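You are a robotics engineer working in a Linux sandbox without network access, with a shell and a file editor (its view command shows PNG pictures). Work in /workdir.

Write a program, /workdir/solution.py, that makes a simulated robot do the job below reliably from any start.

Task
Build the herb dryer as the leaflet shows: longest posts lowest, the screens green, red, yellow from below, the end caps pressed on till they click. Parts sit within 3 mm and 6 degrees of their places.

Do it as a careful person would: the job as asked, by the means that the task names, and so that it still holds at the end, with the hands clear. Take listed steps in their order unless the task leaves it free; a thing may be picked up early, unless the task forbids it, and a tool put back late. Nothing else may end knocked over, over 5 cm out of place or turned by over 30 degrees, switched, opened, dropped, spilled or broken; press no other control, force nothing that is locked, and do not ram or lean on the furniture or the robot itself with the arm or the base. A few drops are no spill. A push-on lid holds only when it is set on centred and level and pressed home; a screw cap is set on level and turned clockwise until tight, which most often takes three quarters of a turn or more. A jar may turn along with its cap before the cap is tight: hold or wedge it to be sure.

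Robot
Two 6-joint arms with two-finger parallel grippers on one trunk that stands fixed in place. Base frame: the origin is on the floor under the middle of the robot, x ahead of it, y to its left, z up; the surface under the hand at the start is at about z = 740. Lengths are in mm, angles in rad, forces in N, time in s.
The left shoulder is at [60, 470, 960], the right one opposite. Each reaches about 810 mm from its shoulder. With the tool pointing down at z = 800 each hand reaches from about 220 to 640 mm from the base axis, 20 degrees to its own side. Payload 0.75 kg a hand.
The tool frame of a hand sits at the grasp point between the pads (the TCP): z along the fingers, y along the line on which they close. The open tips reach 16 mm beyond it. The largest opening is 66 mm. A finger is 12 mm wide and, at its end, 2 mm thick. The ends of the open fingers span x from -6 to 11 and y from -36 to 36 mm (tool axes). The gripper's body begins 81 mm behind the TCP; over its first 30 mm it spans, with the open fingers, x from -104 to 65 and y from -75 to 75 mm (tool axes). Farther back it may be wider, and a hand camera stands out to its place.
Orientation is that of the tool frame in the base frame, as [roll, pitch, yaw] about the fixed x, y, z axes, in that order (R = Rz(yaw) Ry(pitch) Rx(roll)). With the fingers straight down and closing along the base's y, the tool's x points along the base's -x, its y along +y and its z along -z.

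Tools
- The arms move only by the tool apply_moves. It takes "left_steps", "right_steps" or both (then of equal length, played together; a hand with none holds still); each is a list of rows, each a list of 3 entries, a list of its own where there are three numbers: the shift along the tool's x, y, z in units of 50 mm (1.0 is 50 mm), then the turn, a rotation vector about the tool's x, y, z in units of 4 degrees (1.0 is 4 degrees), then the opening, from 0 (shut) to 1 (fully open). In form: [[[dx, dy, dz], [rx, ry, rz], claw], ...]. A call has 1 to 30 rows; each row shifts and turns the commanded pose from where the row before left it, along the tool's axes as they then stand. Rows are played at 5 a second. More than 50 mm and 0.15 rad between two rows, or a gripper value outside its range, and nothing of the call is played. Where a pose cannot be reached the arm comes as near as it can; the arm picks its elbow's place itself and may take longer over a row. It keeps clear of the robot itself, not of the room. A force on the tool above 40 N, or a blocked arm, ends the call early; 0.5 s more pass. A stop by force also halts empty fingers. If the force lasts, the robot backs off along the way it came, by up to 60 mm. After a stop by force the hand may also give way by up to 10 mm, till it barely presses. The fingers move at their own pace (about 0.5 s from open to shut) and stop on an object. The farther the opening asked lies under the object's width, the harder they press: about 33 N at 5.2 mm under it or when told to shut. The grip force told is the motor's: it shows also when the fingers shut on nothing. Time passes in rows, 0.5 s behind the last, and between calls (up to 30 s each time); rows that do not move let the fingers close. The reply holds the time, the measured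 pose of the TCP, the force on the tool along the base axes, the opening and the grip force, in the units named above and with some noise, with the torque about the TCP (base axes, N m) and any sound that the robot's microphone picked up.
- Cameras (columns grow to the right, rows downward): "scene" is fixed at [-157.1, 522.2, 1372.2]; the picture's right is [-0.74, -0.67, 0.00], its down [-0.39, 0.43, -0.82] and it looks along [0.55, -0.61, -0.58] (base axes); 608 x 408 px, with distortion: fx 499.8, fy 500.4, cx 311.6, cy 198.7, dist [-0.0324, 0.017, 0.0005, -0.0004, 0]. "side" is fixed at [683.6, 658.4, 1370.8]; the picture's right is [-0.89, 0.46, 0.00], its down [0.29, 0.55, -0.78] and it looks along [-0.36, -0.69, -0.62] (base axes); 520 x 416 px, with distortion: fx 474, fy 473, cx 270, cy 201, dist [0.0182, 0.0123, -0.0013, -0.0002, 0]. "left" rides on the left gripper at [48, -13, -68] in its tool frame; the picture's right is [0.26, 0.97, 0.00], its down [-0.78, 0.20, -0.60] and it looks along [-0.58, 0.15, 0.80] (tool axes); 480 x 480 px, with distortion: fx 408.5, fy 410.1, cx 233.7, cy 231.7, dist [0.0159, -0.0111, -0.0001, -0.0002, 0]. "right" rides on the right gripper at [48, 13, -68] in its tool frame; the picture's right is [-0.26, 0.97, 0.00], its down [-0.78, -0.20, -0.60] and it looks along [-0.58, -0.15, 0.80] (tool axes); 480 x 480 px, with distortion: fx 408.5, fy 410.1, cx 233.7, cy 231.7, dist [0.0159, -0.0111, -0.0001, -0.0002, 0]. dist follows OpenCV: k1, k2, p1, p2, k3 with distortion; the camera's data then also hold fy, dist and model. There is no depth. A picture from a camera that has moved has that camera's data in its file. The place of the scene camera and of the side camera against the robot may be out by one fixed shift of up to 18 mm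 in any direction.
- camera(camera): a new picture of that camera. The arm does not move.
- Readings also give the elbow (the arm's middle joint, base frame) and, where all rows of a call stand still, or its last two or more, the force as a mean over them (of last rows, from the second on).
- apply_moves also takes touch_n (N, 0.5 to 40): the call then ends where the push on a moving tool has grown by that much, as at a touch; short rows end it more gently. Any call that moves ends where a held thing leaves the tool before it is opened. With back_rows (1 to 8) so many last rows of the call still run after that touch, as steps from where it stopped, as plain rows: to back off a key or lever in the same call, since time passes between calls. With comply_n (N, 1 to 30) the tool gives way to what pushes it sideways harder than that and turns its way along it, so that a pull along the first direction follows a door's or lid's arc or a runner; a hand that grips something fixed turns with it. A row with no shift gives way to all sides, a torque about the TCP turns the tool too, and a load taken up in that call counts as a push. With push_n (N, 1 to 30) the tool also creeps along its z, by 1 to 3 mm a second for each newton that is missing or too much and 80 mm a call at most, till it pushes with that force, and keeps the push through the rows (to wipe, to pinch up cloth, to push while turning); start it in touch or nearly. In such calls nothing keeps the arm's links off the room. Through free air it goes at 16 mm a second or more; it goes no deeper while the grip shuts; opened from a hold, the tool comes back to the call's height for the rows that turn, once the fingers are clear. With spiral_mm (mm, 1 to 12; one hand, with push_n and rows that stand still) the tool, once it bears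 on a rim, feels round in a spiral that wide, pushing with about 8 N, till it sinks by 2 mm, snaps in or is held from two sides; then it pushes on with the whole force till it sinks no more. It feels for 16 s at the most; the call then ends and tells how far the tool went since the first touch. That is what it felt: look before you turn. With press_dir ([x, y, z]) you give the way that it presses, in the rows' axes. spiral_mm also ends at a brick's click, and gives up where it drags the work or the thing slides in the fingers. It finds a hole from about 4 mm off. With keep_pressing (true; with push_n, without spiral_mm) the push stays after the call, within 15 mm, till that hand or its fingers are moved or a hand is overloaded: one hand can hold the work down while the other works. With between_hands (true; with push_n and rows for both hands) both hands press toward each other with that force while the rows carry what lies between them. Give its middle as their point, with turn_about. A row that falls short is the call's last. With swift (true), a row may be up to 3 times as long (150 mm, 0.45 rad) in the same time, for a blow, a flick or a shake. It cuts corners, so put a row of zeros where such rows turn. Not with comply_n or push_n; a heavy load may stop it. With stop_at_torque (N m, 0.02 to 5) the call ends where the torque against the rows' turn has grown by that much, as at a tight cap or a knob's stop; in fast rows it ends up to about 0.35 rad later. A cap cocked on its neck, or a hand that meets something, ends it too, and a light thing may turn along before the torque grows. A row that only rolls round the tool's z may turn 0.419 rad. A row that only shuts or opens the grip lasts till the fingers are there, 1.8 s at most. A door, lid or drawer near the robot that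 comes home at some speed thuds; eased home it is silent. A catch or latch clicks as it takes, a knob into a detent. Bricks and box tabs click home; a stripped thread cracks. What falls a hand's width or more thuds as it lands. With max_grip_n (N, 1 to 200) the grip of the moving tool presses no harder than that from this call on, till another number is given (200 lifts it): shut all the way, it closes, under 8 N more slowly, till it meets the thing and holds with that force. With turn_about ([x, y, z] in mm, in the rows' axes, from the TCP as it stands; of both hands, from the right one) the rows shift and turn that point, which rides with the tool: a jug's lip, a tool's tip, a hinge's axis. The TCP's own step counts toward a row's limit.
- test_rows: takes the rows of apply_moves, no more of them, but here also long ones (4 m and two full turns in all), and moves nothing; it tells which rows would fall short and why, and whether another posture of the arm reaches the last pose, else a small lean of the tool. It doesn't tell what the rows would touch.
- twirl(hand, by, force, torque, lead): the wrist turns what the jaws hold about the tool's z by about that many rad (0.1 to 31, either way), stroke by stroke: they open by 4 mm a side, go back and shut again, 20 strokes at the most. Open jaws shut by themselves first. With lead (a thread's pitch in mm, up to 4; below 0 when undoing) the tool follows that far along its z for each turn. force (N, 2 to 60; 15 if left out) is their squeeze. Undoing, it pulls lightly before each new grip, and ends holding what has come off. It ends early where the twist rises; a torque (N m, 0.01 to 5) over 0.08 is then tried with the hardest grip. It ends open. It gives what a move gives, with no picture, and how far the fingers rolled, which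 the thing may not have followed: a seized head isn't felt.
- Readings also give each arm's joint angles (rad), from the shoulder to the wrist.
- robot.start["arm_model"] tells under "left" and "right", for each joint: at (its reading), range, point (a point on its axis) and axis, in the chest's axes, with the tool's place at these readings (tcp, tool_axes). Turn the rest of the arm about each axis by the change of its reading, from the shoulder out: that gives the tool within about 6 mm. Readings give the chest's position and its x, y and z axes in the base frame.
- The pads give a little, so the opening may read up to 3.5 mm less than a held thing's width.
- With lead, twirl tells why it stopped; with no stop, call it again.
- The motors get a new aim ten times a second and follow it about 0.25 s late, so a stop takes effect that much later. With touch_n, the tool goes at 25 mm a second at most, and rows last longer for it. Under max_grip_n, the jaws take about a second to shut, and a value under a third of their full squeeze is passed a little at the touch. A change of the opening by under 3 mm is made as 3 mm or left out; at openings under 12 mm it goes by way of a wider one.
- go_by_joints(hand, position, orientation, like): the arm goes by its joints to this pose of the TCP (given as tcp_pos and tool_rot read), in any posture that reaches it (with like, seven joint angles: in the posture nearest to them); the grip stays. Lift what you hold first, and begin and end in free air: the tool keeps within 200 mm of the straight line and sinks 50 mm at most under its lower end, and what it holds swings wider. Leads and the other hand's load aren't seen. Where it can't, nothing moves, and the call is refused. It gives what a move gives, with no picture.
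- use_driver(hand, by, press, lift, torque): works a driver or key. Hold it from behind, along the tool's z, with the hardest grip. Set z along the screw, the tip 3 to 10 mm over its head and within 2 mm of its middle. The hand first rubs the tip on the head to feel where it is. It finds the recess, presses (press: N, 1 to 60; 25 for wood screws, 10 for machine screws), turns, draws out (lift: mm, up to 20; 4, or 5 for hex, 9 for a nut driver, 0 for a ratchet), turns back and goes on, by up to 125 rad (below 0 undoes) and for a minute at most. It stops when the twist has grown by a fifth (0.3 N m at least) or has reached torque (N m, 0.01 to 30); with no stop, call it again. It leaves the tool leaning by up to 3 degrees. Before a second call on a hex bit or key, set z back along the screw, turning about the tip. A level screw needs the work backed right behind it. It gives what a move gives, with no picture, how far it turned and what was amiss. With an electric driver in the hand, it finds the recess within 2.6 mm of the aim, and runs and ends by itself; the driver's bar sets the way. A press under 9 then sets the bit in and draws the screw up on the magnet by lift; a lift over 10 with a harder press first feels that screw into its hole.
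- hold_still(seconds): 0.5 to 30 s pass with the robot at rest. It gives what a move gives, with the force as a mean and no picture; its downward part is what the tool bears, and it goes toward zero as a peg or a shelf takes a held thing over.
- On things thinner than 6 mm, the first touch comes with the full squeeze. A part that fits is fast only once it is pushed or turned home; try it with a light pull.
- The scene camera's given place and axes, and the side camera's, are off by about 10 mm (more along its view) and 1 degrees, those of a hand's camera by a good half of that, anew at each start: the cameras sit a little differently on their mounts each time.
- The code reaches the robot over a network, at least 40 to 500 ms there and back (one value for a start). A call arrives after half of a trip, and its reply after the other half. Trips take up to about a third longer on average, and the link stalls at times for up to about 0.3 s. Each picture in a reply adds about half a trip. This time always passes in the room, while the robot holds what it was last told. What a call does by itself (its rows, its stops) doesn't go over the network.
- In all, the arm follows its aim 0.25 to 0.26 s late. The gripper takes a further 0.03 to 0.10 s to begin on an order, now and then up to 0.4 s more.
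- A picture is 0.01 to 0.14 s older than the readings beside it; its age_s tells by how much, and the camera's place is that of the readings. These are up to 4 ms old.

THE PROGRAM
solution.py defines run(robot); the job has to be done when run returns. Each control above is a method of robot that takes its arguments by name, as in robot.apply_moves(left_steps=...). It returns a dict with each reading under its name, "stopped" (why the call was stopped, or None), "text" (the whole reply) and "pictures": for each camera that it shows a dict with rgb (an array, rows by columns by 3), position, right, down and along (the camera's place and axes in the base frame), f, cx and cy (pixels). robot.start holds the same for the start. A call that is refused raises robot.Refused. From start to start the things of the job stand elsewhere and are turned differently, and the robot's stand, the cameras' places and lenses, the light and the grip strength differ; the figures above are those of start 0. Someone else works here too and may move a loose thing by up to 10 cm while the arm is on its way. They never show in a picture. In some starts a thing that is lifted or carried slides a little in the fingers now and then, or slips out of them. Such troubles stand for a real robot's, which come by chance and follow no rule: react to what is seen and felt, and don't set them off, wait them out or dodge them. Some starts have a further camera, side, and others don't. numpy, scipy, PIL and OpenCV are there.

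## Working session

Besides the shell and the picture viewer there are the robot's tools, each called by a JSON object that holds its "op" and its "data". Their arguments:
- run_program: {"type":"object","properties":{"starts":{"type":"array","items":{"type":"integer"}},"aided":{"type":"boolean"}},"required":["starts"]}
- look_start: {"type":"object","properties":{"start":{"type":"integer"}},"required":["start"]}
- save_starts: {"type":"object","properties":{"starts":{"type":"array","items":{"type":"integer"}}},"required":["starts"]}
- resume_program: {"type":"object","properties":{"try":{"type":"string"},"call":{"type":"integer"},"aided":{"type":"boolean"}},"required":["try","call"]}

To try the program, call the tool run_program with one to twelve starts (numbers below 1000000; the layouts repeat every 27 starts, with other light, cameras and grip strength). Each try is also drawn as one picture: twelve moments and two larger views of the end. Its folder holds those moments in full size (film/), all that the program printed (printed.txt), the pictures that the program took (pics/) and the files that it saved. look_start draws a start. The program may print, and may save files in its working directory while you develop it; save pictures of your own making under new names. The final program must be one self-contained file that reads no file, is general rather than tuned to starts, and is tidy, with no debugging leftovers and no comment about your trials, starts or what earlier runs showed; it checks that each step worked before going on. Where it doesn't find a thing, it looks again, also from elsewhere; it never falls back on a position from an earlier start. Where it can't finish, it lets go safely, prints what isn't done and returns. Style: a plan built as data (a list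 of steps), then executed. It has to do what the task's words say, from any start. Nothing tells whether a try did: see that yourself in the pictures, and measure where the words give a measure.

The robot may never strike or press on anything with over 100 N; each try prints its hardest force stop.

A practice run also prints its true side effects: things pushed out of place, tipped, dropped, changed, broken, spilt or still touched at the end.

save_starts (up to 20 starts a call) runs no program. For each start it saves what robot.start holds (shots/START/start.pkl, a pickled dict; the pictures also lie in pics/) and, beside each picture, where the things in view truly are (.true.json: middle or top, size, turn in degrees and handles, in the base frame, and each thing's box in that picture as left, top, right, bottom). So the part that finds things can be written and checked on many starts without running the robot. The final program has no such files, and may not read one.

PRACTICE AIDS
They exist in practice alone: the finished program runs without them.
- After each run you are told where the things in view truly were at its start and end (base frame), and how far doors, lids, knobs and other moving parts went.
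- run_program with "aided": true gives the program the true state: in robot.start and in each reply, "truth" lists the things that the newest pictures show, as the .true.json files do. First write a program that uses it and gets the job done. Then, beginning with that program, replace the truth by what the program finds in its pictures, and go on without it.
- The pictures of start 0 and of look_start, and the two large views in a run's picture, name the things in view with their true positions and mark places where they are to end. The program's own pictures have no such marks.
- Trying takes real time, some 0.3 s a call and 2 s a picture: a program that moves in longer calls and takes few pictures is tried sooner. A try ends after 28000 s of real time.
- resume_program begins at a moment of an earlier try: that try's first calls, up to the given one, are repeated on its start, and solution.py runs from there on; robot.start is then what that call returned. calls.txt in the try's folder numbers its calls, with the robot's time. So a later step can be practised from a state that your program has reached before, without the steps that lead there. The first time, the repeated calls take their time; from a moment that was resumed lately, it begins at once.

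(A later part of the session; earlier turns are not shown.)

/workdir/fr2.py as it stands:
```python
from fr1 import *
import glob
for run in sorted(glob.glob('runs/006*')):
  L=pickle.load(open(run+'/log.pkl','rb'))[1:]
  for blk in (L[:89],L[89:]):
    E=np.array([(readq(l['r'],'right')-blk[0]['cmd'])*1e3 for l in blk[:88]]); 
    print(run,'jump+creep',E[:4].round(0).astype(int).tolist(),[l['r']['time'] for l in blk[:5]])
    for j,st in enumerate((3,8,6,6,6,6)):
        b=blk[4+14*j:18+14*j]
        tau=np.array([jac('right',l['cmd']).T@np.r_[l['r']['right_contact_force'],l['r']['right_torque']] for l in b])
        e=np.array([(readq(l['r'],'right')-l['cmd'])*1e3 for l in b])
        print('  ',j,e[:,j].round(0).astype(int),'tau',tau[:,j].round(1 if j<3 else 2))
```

```bash
cd /workdir; python3 fr2.py
```

```text
runs/006_start0 jump+creep [[5, 6, -2, -10, 9, 19], [3, 6, 1, 0, 4, 0], [2, 6, 3, 0, 4, 0], [2, 8, 3, 0, 4, 0]] [3.9, 4.9, 6.5, 9.0, 9.8]
   0 [-1 -3 -4 -5 -6 -3  0 -1  0  2  1  1  2 -4] tau [-0.9 -0.1 -0.1 -0.5  0.  -0.3 -0.1  0.1  0.4  0.3 -0.4  0.5  0.1  0.5]
   1 [ 5  6  8  9 11 19 29 37 43 46 45 46 46 20] tau [-1.1 -0.5 -0.4 -0.5  0.4  0.1  1.1  1.   1.   1.4  0.9  1.1  0.7  0.1]
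   2 [-3 -4 -5 -4 -1  7 11 17 12 15  9 11 10 -8] tau [-1.3 -1.2 -1.9 -0.9 -1.6  0.2  1.9  1.6  2.   1.4  2.   0.9  2.3 -1.3]
   3 [-1  5 -4 -8  1  0  6  0  6 -5  1  7 -3  0] tau [ 0.01  0.07 -0.01 -0.07 -0.01  0.04  0.04  0.07  0.03 -0.06  0.08  0.05 -0.03 -0.02]
   4 [  5  -1  -2  -2  -5   5   5   6  12  13  10   9   8 -10] tau [-0.08 -0.38 -0.12 -0.47 -0.53 -0.22  0.15 -0.13  0.62  0.33  0.11  0.17  0.05 -0.64]
   5 [  6  -5 -11 -15  -4   2   3   9   8   9   9   9   9  -7] tau [-0.    0.03 -0.01 -0.02  0.06  0.01  0.07  0.08  0.03  0.09  0.05  0.05  0.07 -0.08]
runs/006_start0 jump+creep [[5, 35, -5, -7, -4, 5], [5, 31, -2, -7, -4, 5], [5, 31, 0, -7, -2, 5], [4, 29, 2, -7, -2, 5]] [84.5, 85.3, 87.0, 89.4, 90.3]
   0 [ 1 -2 -4 -5 -1  2  3  1  1  2  3  6  4 -5] tau [-0.1  0.2 -0.2 -0.1 -0.4 -0.1  0.2  0.5 -0.1  0.5  0.1  0.3  0.1 -0.1]
   1 [18  8  2  3  2 10 18 26 34 38 37 37 34 10] tau [ 0.2 -0.7 -0.9 -0.8 -0.3 -0.2 -0.   1.   1.   0.7  0.7  0.6  1.2 -0.4]
   2 [-1  4 -1  0 -4  2  8 11 15 17 20 17 20  2] tau [-1.2 -0.8 -1.3 -2.1 -1.2 -0.4  1.2  1.2  1.7  1.9  1.8  2.2  1.4 -0.3]
   3 [ -8  -5  -4  -8  -4   6   3   0   1   7   3   5   9 -10] tau [-0.11 -0.05 -0.07 -0.02  0.03  0.08 -0.   -0.02  0.03  0.03 -0.05 -0.07  0.03  0.  ]
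   4 [-4 -3 -2 -3 -2  4  3  7 11  5  6  7  9 -5] tau [-0.26 -0.38  0.04 -0.1  -0.17 -0.    0.29  0.53  0.25 -0.29 -0.24  0.02  0.2  -0.56]
   5 [ -4  -5  -9  -7  -4   2   6   4   6  12   6   0   1 -14] tau [ 0.01  0.02  0.02  0.02 -0.01  0.05 -0.02 -0.03 -0.01  0.02  0.03 -0.01 -0.02  0.02]
runs/006_start7 jump+creep [[3, 6, -2, -2, 8, 3], [2, 8, -1, 0, 6, 2], [2, 8, -1, 0, 6, 2], [2, 8, 1, 0, 6, 2]] [4.3, 5.7, 7.7, 10.6, 11.9]
   0 [-1 -3 -4 -3 -5 -2  1  1  2  2  1 -1  0 -5] tau [-0.6 -0.3  0.  -0.3 -0.3 -0.3  0.6  0.3  0.2  0.1  0.5  0.3 -0.1 -0. ]
   1 [ 7  7  4  3  6 16 24 30 38 42 45 44 46 22] tau [-1.  -1.2 -1.3 -0.5 -0.3 -0.4  0.5  1.1  0.8  1.4  0.9  2.3  2.1 -0.1]
   2 [ 0  1  2  1  1  7 13 15 12  8 12 13 12 -9] tau [-1.  -1.  -1.  -1.  -1.6  1.   1.   2.1  1.3  1.5  1.7  1.5  1.7 -1.2]
   3 [ -6  -7 -13 -15   3  11   3  -9   1   5  -6  17  11  -3] tau [-0.01  0.04 -0.05 -0.07  0.03 -0.02 -0.04 -0.   -0.02  0.09  0.07 -0.02 -0.01 -0.05]
   4 [-2 -3 -2 -2 -3  5  5 11 12 13  7 11 13  1] tau [-0.65 -0.05 -0.03 -0.11  0.11  0.4  -0.04  0.5   0.14  0.05 -0.05  0.69  0.23 -0.11]
   5 [-11   7  -4   0  -2  -1  -6   0   1   7   1  -4   2 -12] tau [ 0.02  0.    0.03  0.04 -0.04 -0.04 -0.01  0.01  0.04  0.05 -0.01  0.03 -0.03 -0.03]
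runs/006_start7 jump+creep [[5, 33, -2, -7, -9, 9], [0, 31, 0, 0, -5, -3], [0, 29, 2, 0, -5, -3], [-2, 29, 3, 0, -4, -3]] [120.2, 121.5, 123.5, 126.3, 127.5]
   0 [-3 -2 -5 -5 -5  0  3  1  1  0  0  1  4 -2] tau [-0.4 -0.3  0.  -0.5 -0.1  0.3 -0.2  0.5  0.   0.   0.5 -0.   0.5 -0.1]
   1 [14  6  0  1 -2  6 14 22 28 31 27 30 31  7] tau [ 0.2 -0.2 -0.7 -0.6 -1.   0.2 -0.   0.7  1.1  0.6  0.4  1.   0.7 -0.2]
   2 [-1  4  6  4  5 11 15 12 17 14 18 15 14  3] tau [-0.8 -1.6 -1.1 -0.5 -1.   1.1  1.8  1.6  1.7  2.2  1.6  1.5  1.2 -1. ]
   3 [  3  -2  -1  -5  -4   2  -2   4   4   5  11   7   2 -10] tau [ 0.06 -0.12 -0.03 -0.08  0.09  0.11 -0.03 -0.06  0.15  0.05  0.15 -0.02 -0.04 -0.22]
   4 [ -6  -7  -8 -12 -11  -5   1   0   6   9  13   7   6  -5] tau [-0.33 -0.21 -0.12 -0.45 -0.15  0.38 -0.01  0.27  0.34  0.66  0.93  0.27  0.43 -0.24]
   5 [-3  7  3 -3 -9 -3 -9 -5  3  9 13  2  2 -7] tau [ 0.04  0.04 -0.   -0.02 -0.03  0.01 -0.02  0.02  0.03  0.04  0.01 -0.03 -0.04  0.02]
```

```bash
cd /workdir; ls; ls src exp runs
```

```text
G.pkl
ba.py
ba2.py
ba3.py
cal.pkl
cal.py
exp
fit1.py
fit2.py
fr1.py
fr2.py
lay.py
mont.py
p1.pkl
p2.pkl
pics
runs
shots
solution.py
src
start0
t1.py
t2.py
t3.py
up.py
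v
exp:
base.py
e2.py
e3.py
e4.py

runs:
003_start0
004_start0
004_start23
004_start6
004_start7
005_start0
006_start0
006_start7

src:
kin0.py
vis0.py
```

```bash
cd /workdir; cat src/kin0.py; cat src/vis0.py; cat exp/base.py
```

```text
import time
import numpy as np
import cv2

def rot(v):
    return cv2.Rodrigues(np.asarray(v, float))[0]
def rotvec(R):
    from scipy.spatial.transform import Rotation
    return Rotation.from_matrix(R).as_rotvec()
def rx(a): c,s=np.cos(a),np.sin(a); return np.array([[1,0,0],[0,c,-s],[0,s,c]])
def ry(a): c,s=np.cos(a),np.sin(a); return np.array([[c,0,s],[0,1,0],[-s,0,c]])
def rz(a): c,s=np.cos(a),np.sin(a); return np.array([[c,-s,0],[s,c,0],[0,0,1]])
def frame(R=np.eye(3),p=(0,0,0)):
    T=np.eye(4); T[:3,:3]=R; T[:3,3]=p; return T
def inv(T): return frame(T[:3,:3].T,-T[:3,:3].T@T[:3,3])
def apply(T,P): return np.asarray(P,float)@T[:3,:3].T+T[:3,3]
def unit(v): v=np.asarray(v,float); return v/np.linalg.norm(v,axis=-1,keepdims=True)
R0=np.array([[0,0,1.],[0,1,0],[-1,0,0]])
SH={'left':np.array([60,470,960.]),'right':np.array([60,-470,960.])}
SG={'left':np.array([-1,1,1,-1,1,-1.]),'right':np.ones(6)}
LO=np.array([-3.054,-1.815,0.035,-3.054,-1.8326,-3.054]); HI=np.array([3.054,1.2217,3.107,3.054,2.199,3.054])
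HAND=199.75
def fk(h,q):
    A=rz(q[0]); e=SH[h]+A@ry(q[1])@[59.55,0,300]
    F=A@ry(q[1]+q[2]-np.pi/2); w=e+300*F[:,0]
    R=F@rx(q[3])@ry(q[4])@rx(q[5])@R0
    return frame(R,w+HAND*R[:,2])
def ik(h,T,near=None,margin=0.02):
    w=T[:3,3]-HAND*T[:3,2]-SH[h]; r=np.hypot(w[0],w[1]); d=np.hypot(r,w[2]); a=np.hypot(59.55,300)
    if d>a+300-1: return None
    q0=np.arctan2(w[1],w[0]); up=np.arctan2(r,w[2])-np.arccos((a*a+d*d-9e4)/(2*a*d))
    q1=up-np.arctan2(59.55,300); pitch=np.arctan2(a*np.cos(up)-w[2],r-a*np.sin(up)); q2=pitch+np.pi/2-q1
    M=(rz(q0)@ry(pitch)).T@T[:3,:3]@R0.T
    best=None
    for s in (1,-1):
        q=np.array([q0,q1,q2,np.arctan2(s*M[1,0],-s*M[2,0]),s*np.arccos(np.clip(M[0,0],-1,1)),np.arctan2(s*M[0,1],s*M[0,2])])
        if np.any(q<LO+margin) or np.any(q>HI-margin): continue
        c=abs(q[3]) if near is None else np.abs(q-near).sum()
        if best is None or c<best[0]: best=(c,q)
    return None if best is None else best[1]
def readpose(r,h):
    a=r[h+'_tool_rot']; return frame(rz(a[2])@ry(a[1])@rx(a[0]),r[h+'_tcp_pos'])
def readq(r,h): return np.array(r[h+'_joint angles'])[[0,1,3,4,5,6]]*SG[h]
def tool(h,p,tilt,yaw=0,roll=0):
    d=np.asarray(p,float)-SH[h]
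    return frame(rz(np.arctan2(d[1],d[0])+np.radians(yaw))@ry(np.radians(90-tilt))@R0@rz(np.radians(roll)),p)
def row(A,B,claw):
    D=inv(A)@B
    return [list(map(float,D[:3,3]/50)),list(map(float,np.degrees(rotvec(D[:3,:3]))/4)),float(claw)]
CAM={h:None for h in SH}
for h,s in (('left',-1),('right',1)):
    p=np.array([48,13*s,-68.]); z=unit(-p); x=unit([-13*s,48,0]); CAM[h]=frame(np.c_[x,np.cross(z,x),z],p)
from kin0 import *
class View:
    def __init__(s,pic):
        s.rgb=pic['rgb']; s.h,s.w=s.rgb.shape[:2]
        s.f=np.array([pic['f'],pic.get('fy',pic['f'])]); s.c=np.array([pic['cx'],pic['cy']]); s.k=np.array(pic.get('dist',np.zeros(5)),float)
        u,_,vt=np.linalg.svd(np.c_[pic['right'],pic['down'],pic['along']]); s.read=frame(u@vt,pic['position'])
        s.img=cv2.GaussianBlur(s.rgb.astype(np.float32),(0,0),0.7); s.free=np.ones((s.h,s.w),bool); s._maps=None
    def project(s,P):
        z=np.maximum(P[...,2],1.); x=np.clip(P[...,0]/z,-1.3,1.3); y=np.clip(P[...,1]/z,-1.3,1.3); r2=x*x+y*y; k1,k2,p1,p2,k3=s.k
        g=1+r2*(k1+r2*(k2+r2*k3))
        return np.stack([x*g+2*p1*x*y+p2*(r2+2*x*x),y*g+p1*(r2+2*y*y)+2*p2*x*y],-1)*s.f+s.c
    def rays(s,uv):
        K=np.array([[s.f[0],0,s.c[0]],[0,s.f[1],s.c[1]],[0,0,1]])
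        xy=cv2.undistortPoints(np.asarray(uv,float).reshape(-1,1,2),K,s.k)[:,0]; return np.c_[xy,np.ones(len(xy))]
    def sample(s,uv,img=None):
        uv=uv.astype(np.float32); sh=uv.shape[:-1]; uv=uv.reshape(sh[0],-1,2)
        return cv2.remap(s.img if img is None else img,uv,None,cv2.INTER_LINEAR,borderMode=cv2.BORDER_REPLICATE).reshape(sh+(-1,))
    def inside(s,uv,m=3):
        ok=(uv[...,0]>m)&(uv[...,0]<s.w-1-m)&(uv[...,1]>m)&(uv[...,1]<s.h-1-m)
        i=np.clip(np.round(uv).astype(int),0,[s.w-1,s.h-1]); return ok&s.free[i[...,1],i[...,0]]
    def maps(s):
        if s._maps is None:
            g=cv2.GaussianBlur(s.img,(0,0),1.0); gx=cv2.Sobel(g,cv2.CV_32F,1,0)/8; gy=cv2.Sobel(g,cv2.CV_32F,0,1)/8
            xx,xy,yy=(gx*gx).sum(2),(gx*gy).sum(2),(gy*gy).sum(2); t=xx+yy; st=np.sqrt(t); st=st/(st+3)
            s._maps=np.array([st*((xx-yy)*np.cos(2*a)+2*xy*np.sin(2*a))/(t+0.3)*s.free for a in np.arange(8)*np.pi/8],np.float32)
        return s._maps
    def edges(s,uv,n,reach):
        d=np.arange(-reach-2,reach+2.01,0.5); t=np.c_[-n[:,1],n[:,0]]
        pr=sum(s.sample(uv[:,None]+d[None,:,None]*n[:,None]+a*t[:,None]) for a in (-1,0,1))/3
        g=np.linalg.norm(pr[:,3:]-pr[:,:-3],axis=2)/1.5; dd=(d[3:]+d[:-3])/2
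        pk=(g[:,1:-1]>=g[:,:-2])&(g[:,1:-1]>g[:,2:])
        sc=pk*np.sqrt(g[:,1:-1])*np.exp(-0.5*(dd[1:-1]/(0.8*reach+0.5))**2); i=sc.argmax(1)+1; r=np.arange(len(uv))
        a,b,c=g[r,i-1],g[r,i],g[r,i+1]
        return dd[i]+0.5*np.clip(0.5*(a-c)/np.minimum(a-2*b+c,-1e-6),-.5,.5),b*pk[r,i-1]
def lathe(profile,eye,step,creases=()):
    """outline samples (points, tangents) of a solid of revolution seen from eye"""
    pr=np.array(profile,float); rho=np.hypot(eye[0],eye[1])+1e-9; a0=np.arctan2(eye[1],eye[0]); d=np.diff(pr,axis=0); P=[];T=[]
    for (r,z),(dr,dz) in zip(pr,d):
        if dz>0 and abs(c:=(r+dr/dz*(eye[2]-z))/rho)<1:
            n=max(1,int(round(dz/step))); t=(np.arange(n)+.5)/n
            for a in (a0+np.arccos(c),a0-np.arccos(c)):
                P.append(np.c_[(r+dr*t)*np.cos(a),(r+dr*t)*np.sin(a),z+dz*t]); T.append(np.tile(unit([dr*np.cos(a),dr*np.sin(a),dz]),(n,1)))
    for i in range(1,len(pr)-1):
        r,z=pr[i]; n=max(8,int(2*np.pi*r/step)); a=(np.arange(n)+.5)*2*np.pi/n
        f=[d[j,1]*(rho*np.cos(a)-r)-d[j,0]*(eye[2]-z)>0 for j in (i-1,i)]
        convex=d[i-1,0]*d[i,1]-d[i-1,1]*d[i,0]>0
        a=a[((f[0]!=f[1])&convex)|(f[0]&f[1]&(i in creases))]+a0
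        P.append(np.c_[r*np.cos(a),r*np.sin(a),np.full(len(a),z)]); T.append(np.c_[-np.sin(a),np.cos(a),0*a])
    return np.vstack(P),np.vstack(T)
def hid_cyl(eye,P,r,z0,z1):
    d=P-eye; a=d[:,0]**2+d[:,1]**2+1e-12; b=(eye[0]*d[:,0]+eye[1]*d[:,1])/a; q=b*b-(eye[0]**2+eye[1]**2-r*r)/a; w=np.sqrt(np.maximum(q,0))
    dz=np.where(np.abs(d[:,2])<1e-9,1e-9,d[:,2]); t0,t1=(z0-eye[2])/dz,(z1-eye[2])/dz
    return (q>0)&(np.maximum(np.maximum(-b-w,np.minimum(t0,t1)),0)<np.minimum(np.minimum(-b+w,np.maximum(t0,t1)),1))
def hid_box(eye,P,lo,hi):
    d=P-eye; d=np.where(np.abs(d)<1e-9,1e-9,d); t0,t1=(np.array(lo)-eye)/d,(np.array(hi)-eye)/d
    return np.maximum(np.minimum(t0,t1).max(1),0)<np.minimum(np.maximum(t0,t1).min(1),1)
def draw(view,uv,name,s=2,col=None):
    im=cv2.resize(view.rgb[...,::-1],None,fx=s,fy=s,interpolation=cv2.INTER_CUBIC).copy()
    for k,p in enumerate(uv): cv2.circle(im,tuple(np.round((p+.5)*s-.5).astype(int).tolist()),1,(0,255,0) if col is None or col[k] else (0,0,255),-1)
    if name: cv2.imwrite(name,im)
    return im
import pickle
class Arm:
    def __init__(s,robot,h):
        s.robot,s.h=robot,h; s.T=readpose(robot.start,h); s.q=ik(h,s.T,readq(robot.start,h)); s.claw=1.
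    def goq(s,q1,claw=None,hold=0):
        if claw is not None: s.claw=claw
        for n in range(1,200):
            Ts=[fk(s.h,s.q+(q1-s.q)*k/n) for k in range(n+1)]
            rows=[row(a,b,s.claw) for a,b in zip(Ts,Ts[1:])]
            if max(np.linalg.norm(r[0]) for r in rows)<0.9 and max(np.linalg.norm(r[1]) for r in rows)<2.0 and np.abs(q1-s.q).max()/n<0.2: break
        rows+=[[[0,0,0],[0,0,0],s.claw]]*hold
        for i in range(0,len(rows),30): r=s.robot.apply_moves(**{s.h+'_steps':rows[i:i+30]})
        s.q,s.T,s.r=q1,Ts[-1],r
        LOG.append(dict(kind='move',h=s.h,cmd=q1,r={k:v for k,v in r.items() if k!='truth'}))
        if r['stopped']: print(s.h,np.round(s.T[:3,3]),'qerr',np.round((readq(r,s.h)-q1)*1000),'perr',np.round(readpose(r,s.h)[:3,3]-s.T[:3,3],1),r['stopped'])
        return r
    def go(s,T,**k):
        q=ik(s.h,T,s.q)
        if q is None: print('unreachable',T[:3,3]); return None
        return s.goq(q,**k)
    def pic(s,tag='',cam=None):
        p=s.robot.camera(camera=cam or s.h)['pictures'][cam or s.h]
        LOG.append(dict(kind='pic',h=s.h,tag=tag,cmd=s.q,claw=s.claw,pic=p,cam=cam or s.h))
LOG=[]
BODY=np.array([[x,y,z] for x in(-104,65) for y in(-75,75) for z in(-81,-120)]+[[0,36,16],[0,-36,16]])
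def lookat(h,target,dist,tilt,yaw,roll):
    R=tool(h,target,tilt,yaw,roll)[:3,:3]
    p=np.array(target,float)-R@CAM[h][:3,2]*dist-R@CAM[h][:3,3]
    return frame(R,p)
def euler(R): return [float(np.arctan2(R[2,1],R[2,2])),float(-np.arcsin(R[2,0])),float(np.arctan2(R[1,0],R[0,0]))]
def jump(a,T):
    q=ik(a.h,T,a.q); l=q*SG[a.h]
    r=a.robot.go_by_joints(hand=a.h,position=[float(x) for x in T[:3,3]],orientation=euler(T[:3,:3]),like=[float(x) for x in np.insert(l,2,0)])
    a.q,a.T,a.r=q,T,r; LOG.append(dict(kind='jump',h=a.h,cmd=q,r={k:v for k,v in r.items() if k!='truth'})); return r
```

View /workdir/start0/pics/000_side.png

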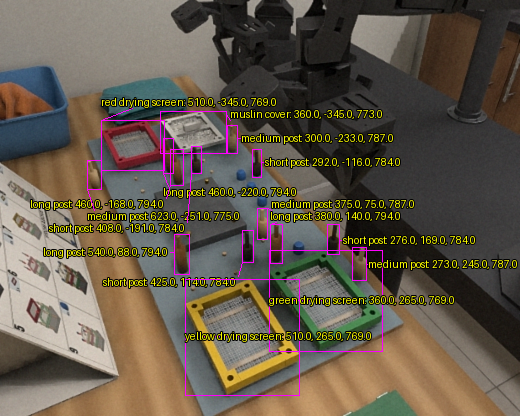

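```bash
cd /workdir; cat ba.py; cat cal.py; cat mont.py up.py lay.py; cat exp/e4.py
```

```text
# offline bundle adjustment of the kit's geometry and true camera poses
import sys,pickle,json; sys.path.insert(0,'src')
from vis0 import *
G=dict(pcx=460.,pcy=-40.,pa=65.,pb=92.,ph=16.,sa=46.5,sb=72.,sr=4.,sh=8.,sc=1.3,lb=60.,mb=46.,sbb=31.,spr=4.,spc=1.3,br=10.,gr=4.,gh=7.,gc=1.,cr=11.,cr2=8.,ch=20.,ch2=14.,cx=330.,cy0=-118.,cy1=-66.,cy2=-14.,cx3=330.,cy3=140.)
def seg(a,b,n):
    a,b=np.array(a,float),np.array(b,float); t=(np.arange(n)+.5)/n; return a+t[:,None]*(b-a),np.tile(unit(b-a),(n,1))
def solids(g,truth,off):
    S=[]; o=np.r_[off,0]
    for sx in(-1,1):
        for sy in(-1,1): S.append(('stud',np.array([g['pcx']+sx*g['sa'],g['pcy']+sy*g['sb'],752+g['ph']])+o,[(0,0),(g['sr'],0),(g['sr'],g['sh']-g['sc']),(g['sr']-g['sc'],g['sh']),(0,g['sh'])]))
    for x,y in [(380,-168),(380,-220),(540,-168),(540,-220),(380,88),(460,88),(460,140),(540,140)]:
        S.append(('peg',np.array([x,y,752.])+o,[(0,0),(g['gr'],0),(g['gr'],g['gh']-g['gc']),(g['gr']-g['gc'],g['gh']),(0,g['gh'])]))
    for t in truth:
        if 'post' in t['name'] and not t['tilt']:
            k=t['name'][0]; b,L={'l':(g['lb'],84),'m':(g['mb'],70),'s':(g['sbb'],g.get('sl',65))}[k]
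            S.append((k,np.r_[t['centre'][:2],t['foot_top_z'][0]],[(0,0),(g['br'],0),(g['br'],b),(g['spr'],b),(g['spr'],L-g['spc']),(g['spr']-g['spc'],L),(0,L)]))
    for x,y in [(g['cx'],g['cy0']),(g['cx'],g['cy1']),(g['cx'],g['cy2']),(g['cx3'],g['cy3'])]:
        S.append(('cap',np.array([x,y,752.])+o,[(0,0),(g['cr'],0),(g['cr'],g['ch2']),(g['cr2'],g['ch']),(0,g['ch'])]))
    return S
def lines(g,truth,off):
    L=[]; c=np.array([g['pcx']+off[0],g['pcy']+off[1],752]); 
    def box(c,a,b,h,bottom):
        C=[c+np.array([sx*a,sy*b,0]) for sx,sy in((-1,-1),(1,-1),(1,1),(-1,1))]
        for i in range(4):
            L.append((C[i]+[0,0,h],C[(i+1)%4]+[0,0,h]))
            if bottom: L.append((C[i],C[(i+1)%4]))
    box(c,g['pa'],g['pb'],g['ph'],True); B=[(c-[g['pa'],g['pb'],0],c+[g['pa'],g['pb'],g['ph']])]
    for t in truth:
        if 'screen' in t['name']:
            c=np.r_[t['centre'][:2],760]; box(c,57,81,18,False); B.append((c-[57,81,0],c+[57,81,18]))
    return L,B
def samples(g,truth,off,eye,keep=None):
    """keep: reuse sample layout (angles etc.) so that parameters can be differentiated"""
    S=solids(g,truth,off); L,B=lines(g,truth,off); P=[];T=[];K=[]
    for k,c,pr in S:
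        p,t=lathe(pr,eye-c,2.0); P.append(p+c); T.append(t); K+=[k]*len(p)
    for a,b in L:
        p,t=seg(a,b,40); P.append(p); T.append(t); K+=['line']*40
    P,T=np.vstack(P),np.vstack(T); ok=np.ones(len(P),bool)
    for k,c,pr in S:
        for (r0,z0),(r1,z1) in zip(pr,pr[1:]):
            if z1>z0: ok&=~hid_cyl(eye-c,P-c,min(r0,r1)-.3,z0-.5*(z0>0)+.2,z1-.2)
    for lo,hi in B: ok&=~hid_box(eye,P,lo+.3,hi-.3)
    return P[ok],T[ok],np.array(K)[ok]
def look(v,C,P,T):
    Pc=apply(inv(C),P); uv=v.project(Pc); d=v.project(Pc+0.05*T@C[:3,:3])-uv; n=unit(np.c_[d[:,1],-d[:,0]]+1e-12)
    return Pc,uv,n,v.inside(uv)&(Pc[:,2]>30)
def localise(v,C,g,truth,off,search=60):
    P,T,K=samples(g,truth,off,C[:3,3])
    if search:
        best=None; M=np.pad(np.array([cv2.GaussianBlur(m,(0,0),1.5) for m in v.maps()]),((0,0),(search,search),(search,search)))
        for roll in np.radians([-3,-1.5,0,1.5,3]):
          for dz in(-12,0,12):
            C1=C@frame(rz(roll),[0,0,dz]); Pc,uv,n,ok=look(v,C1,P,T); k=np.round(np.arctan2(n[:,1],n[:,0])/(np.pi/8)).astype(int)%8; sc=0
            for (x,y),b in zip(np.round(uv[ok]).astype(int),k[ok]): sc=sc+M[b,y:y+2*search+1,x:x+2*search+1]
            j,i=np.unravel_index(sc.argmax(),sc.shape)
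            if best is None or sc.max()>best[0]: best=(sc.max(),C1@frame(rot([(j-search)/410,-(i-search)/410,0])))
        C=best[1]
    for reach in ((8,8,6,6,4,3,3,2,2) if search else (3,2,2)):
        P,T,K=samples(g,truth,off,C[:3,3]); Pc,uv,n,ok=look(v,C,P,T); Pc,uv,n,P,K=Pc[ok],uv[ok],n[ok],P[ok],K[ok]
        e,st=v.edges(uv,n,reach); w0=np.minimum(st/6,1)**2*np.where(np.isin(K,['m','s']),.3,1)
        gr=np.c_[n*v.f/Pc[:,2:],-(n*v.f*Pc[:,:2]).sum(1)/Pc[:,2]**2]; J=-np.c_[np.cross(Pc,gr),gr]; x=np.zeros(6)
        for it in range(4):
            r=e-J@x; w=w0/(1+(r/(0.2*reach+.1))**2); H=J.T@(w[:,None]*J)+np.diag([100]*3+[.01]*3); x=np.linalg.solve(H,J.T@(w*e))
        C=C@frame(rot(x[:3]),x[3:])
    good=(np.abs(r)<1)&(st>2)
    return C,dict(P=P,uv=uv,n=n,e=r,w=w,K=K,good=good,H=H,J=J,gr=gr)
def load(run):
    L=pickle.load(open(f'runs/{run}/log.pkl','rb')); s=int(run.split('start')[1]); truth=json.load(open(f'shots/{s}/pics/000_scene.true.json'))['things']
    off=np.array([t for t in truth if 'green' in t['name']][0]['centre'][:2])-[360,265]; D=[]
    for i,l in enumerate(L):
        if l['kind']=='pic':
            v=View(l['pic']); D.append(dict(v=v,h=l['h'],r=L[i-1]['r'],cmd=l['cmd'],prev=L[i-3]['cmd']))
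    for h in SH:
        vs=[d['v'] for d in D if d['h']==h]; mx=np.max([cv2.GaussianBlur(v.rgb.max(2),(0,0),1) for v in vs],0)
        fr=cv2.dilate((mx<0.55*np.median(mx[:200])).astype(np.uint8),np.ones((9,9)))==0
        for v in vs: v.free=fr
    return D,truth,off
if __name__=='__main__':
    D,truth,off=load('004_start0'); ims=[]
    for k,d in enumerate(D):
        d['C'],o=localise(d['v'],d['v'].read,G,truth,off); E=inv(d['v'].read)@d['C']
        if k%9==0: ims.append(draw(d['v'],o['uv'],None,1,o['good']))
        print(f"{o['good'].mean():.2f}",end=' ')
    cv2.imwrite('v/a.png',np.vstack([np.hstack(ims[:3]),np.hstack(ims[3:6])]))
from fit1 import *
from vis0 import View
def fk3(h,q,x):
    T=fk(h,q+np.radians(x[:6])); T[:3,3]+=x[12:15]; return T
def calib(run,h):
    D=[r for r in A[run] if r['h']==h and r['good']>.72]
    M0=[inv(readpose(r['r'],h))@r['read'] for r in D]; M=frame(CAM[h][:3,:3]@rot(np.median([rotvec(CAM[h][:3,:3].T@m[:3,:3]) for m in M0],0)),np.median([m[:3,3] for m in M0],0))
    for r in D: r['q']=ik(h,r['read']@inv(M),readq(r['r'],h),0)
    W=np.array([5,5,5,1,1,1])
    mt=lambda x:M@frame(rot(np.radians(x[6:9])),x[9:12])
    f=lambda x:np.r_[np.concatenate([W*diff(fk3(h,r['q'],x)@mt(x),r['C']) for r in D]),x*np.r_[[.03]*6,[.4]*3,[.02]*3,[.01]*3]]
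    x=least_squares(f,np.zeros(15),loss='soft_l1',f_scale=.5).x
    return dict(x=x,M=M,Mt=mt(x))
def campose(c,h,v): return fk3(h,ik(h,v.read@inv(c['M']),None,-1),c['x'])@c['Mt']
def rectify(v,C,T,xr,yr,s=4,grid=10):
    X,Y=np.meshgrid(np.arange(xr[0],xr[1],1/s),np.arange(yr[0],yr[1],1/s))
    im=v.sample(v.project(apply(inv(C)@T,np.stack([X,Y,0*X],-1))),v.rgb)[...,::-1].copy()
    im=(255*(im/255.)**0.6).astype(np.uint8); ov=im.copy()
    for x in range(int(np.ceil(xr[0]/grid))*grid,xr[1],grid):
        cv2.line(ov,((x-xr[0])*s,0),((x-xr[0])*s,9999),(0,255,255) if x%50==0 else (255,255,0),1)
        if x%20==0: cv2.putText(im,str(x),((x-xr[0])*s+1,12),0,.4,(0,0,255))
    for y in range(int(np.ceil(yr[0]/grid))*grid,yr[1],grid):
        cv2.line(ov,(0,(y-yr[0])*s),(9999,(y-yr[0])*s),(0,255,255) if y%50==0 else (255,255,0),1)
        if y%20==0: cv2.putText(im,str(y),(0,(y-yr[0])*s-2),0,.4,(0,0,255))
    return cv2.addWeighted(im,.75,ov,.25,0)
if __name__=='__main__':
    c={(run,h):calib(run,h) for run in A for h in SH}; pickle.dump(c,open('cal.pkl','wb'))
    for k,v in c.items(): print(k,v['Mt'][:3,3],v['x'])
import sys,cv2,numpy as np
# mont.py out cols scale files...
out,cols,s=sys.argv[1],int(sys.argv[2]),float(sys.argv[3])
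ims=[]
for f in sys.argv[4:]:
    im=cv2.resize(cv2.imread(f),None,fx=s,fy=s,interpolation=cv2.INTER_AREA if s<1 else cv2.INTER_CUBIC)
    cv2.putText(im,f.replace('/pics','').replace('.png','')[-24:],(3,12),0,0.4,(0,255,255),1); ims.append(im)
h=max(i.shape[0] for i in ims); w=max(i.shape[1] for i in ims)
rows=(len(ims)+cols-1)//cols
M=np.zeros((rows*h,cols*w,3),np.uint8)
for k,i in enumerate(ims): M[k//cols*h:k//cols*h+i.shape[0],k%cols*w:k%cols*w+i.shape[1]]=i
cv2.imwrite(out,M)
import sys,cv2
# up.py in out scale [x0 y0 x1 y1]
im=cv2.imread(sys.argv[1]); s=float(sys.argv[3])
if len(sys.argv)>4:
    x0,y0,x1,y1=map(int,sys.argv[4:8]); im=im[y0:y1,x0:x1]
cv2.imwrite(sys.argv[2],cv2.resize(im,None,fx=s,fy=s,interpolation=cv2.INTER_CUBIC))
import json,glob,pickle,sys
for s in map(int,sys.argv[1:]):
    st=pickle.load(open(f'shots/{s}/start.pkl','rb'))
    T=json.load(open(f'shots/{s}/pics/000_scene.true.json'))['things']
    print('==',s,list(st['pictures']),st['left_tcp_pos'],st['right_tcp_pos'],st['chest position'],st['pictures']['scene']['position'],st['pictures']['scene']['rgb'].shape,st['pictures']['left']['rgb'].shape, st['pictures']['left']['f'])
    print('  ','; '.join(f"{t['name'].split()[0][:3]} {t['centre'][0]:.0f},{t['centre'][1]:.0f},{t['foot_top_z'][0]:.0f}"+(f" y{t['yaw']:.0f}" if 'post' not in t['name'] else '')+(f" T{t['tilt']}" if t['tilt'] else '') for t in T))
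def run(robot):
    arms={h:Arm(robot,h) for h in SH}; L,R=arms['left'],arms['right']
    r=jump(L,tool('left',[330,380,1020],10)); print(r['text'][-300:],r['time'])
    for P,tilt in (([500,-110,900],40),([380,-230,900],20)):
        jump(R,tool('right',P,tilt)); q0=R.q.copy()
        for i in range(3): R.goq(q0,hold=4*i)
        for j,st in enumerate((.003,.008,.006,.006,.006,.006)):
            for k in (1,2,3,4,5,4,3,2,1,0,-1,-2,-3,0): R.goq(q0+np.eye(6)[j]*st*k)
        R.pic()
    pickle.dump(LOG,open('log.pkl','wb'))
```

```bash
cd /workdir; ls runs/005_start0/pics | head -60; python mont.py v/a.png 3 1 runs/005_start0/pics/00{0,2,5}*.png runs/005_start0/pics/0{19,22,25}*.png 2>&1 | tail -1
```

```text
000_left.json
000_left.png
000_right.json
000_right.png
000_scene.json
000_scene.png
000_side.json
000_side.png
006_left.json
006_left.png
008_left.json
008_left.png
011_left.json
011_left.png
013_left.json
013_left.png
015_left.json
015_left.png
018_left.json
018_left.png
023_right.json
023_right.png
025_right.json
025_right.png
028_right.json
028_right.png
030_right.json
030_right.png
032_right.json
032_right.png
035_right.json
035_right.png
041_left.json
041_left.png
044_left.json
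044_left.png
047_left.json
047_left.png
049_left.json
049_left.png
052_left.json
052_left.png
056_left.json
056_left.png
063_right.json
063_right.png
067_right.json
067_right.png
072_right.json
072_right.png
077_right.json
077_right.png
082_right.json
082_right.png
086_right.json
086_right.png
091_left.json
091_left.png
096_left.json
096_left.png
```

```bash
cd /workdir; P=runs/005_start0/pics; python mont.py v/a.png 3 1 $P/006_left.png $P/013_left.png $P/023_right.png $P/063_right.png $P/077_right.png $P/091_left.png; cat exp/e3.py
```

```text
def run(robot):
    arms={h:Arm(robot,h) for h in SH}; L,R=arms['left'],arms['right']
    for h in arms: arms[h].go(tool(h,[330,380 if h=='left' else -420,1020],10))
    for a,p in ((L,[380,30,900]),(R,[380,-110,900])):
        a.go(tool(a.h,p,5))
        for c in (1,.7,.45,.3,.15,0):
            a.goq(a.q,claw=c,hold=3); a.pic('finger')
        a.go(tool(a.h,[330,380 if a is L else -420,1020],10),claw=1)
    P=np.array([330,-100,930.])
    R.go(frame(np.diag([-1.,1,-1]),P))
    L.go(lookat('left',P+[0,0,70],330,52,-25,0))
    for ang,c in ((0,1),(-45,1),(-90,1),(-90,.3),(-180,.3),(80,1)):
        R.go(frame(np.diag([-1.,1,-1])@rz(np.radians(ang)),P),claw=c,hold=3); L.pic('grip')
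    L.go(tool('left',[330,380,1020],10)); R.go(tool('right',[330,-420,1020],10),claw=1)
    for a,tg,d,t,y,r in ((R,[360,-345,770],230,-15,0,0),(R,[360,-345,770],200,10,50,0),(R,[510,-345,770],220,-5,0,0),(R,[470,-290,778],150,10,0,0),(R,[330,-14,770],175,0,0,0),(R,[330,-14,770],290,30,0,0),(L,[360,265,770],220,-15,0,0),(L,[510,265,770],200,10,-30,0),(L,[312,335,778],130,-20,0,0)):
        T=lookat(a.h,tg,d,t,y,r); up=T.copy(); up[2,3]+=70
        a.go(up); a.go(T,hold=1); a.pic('part'); a.go(up)
    pickle.dump(LOG,open('log.pkl','wb'))
```

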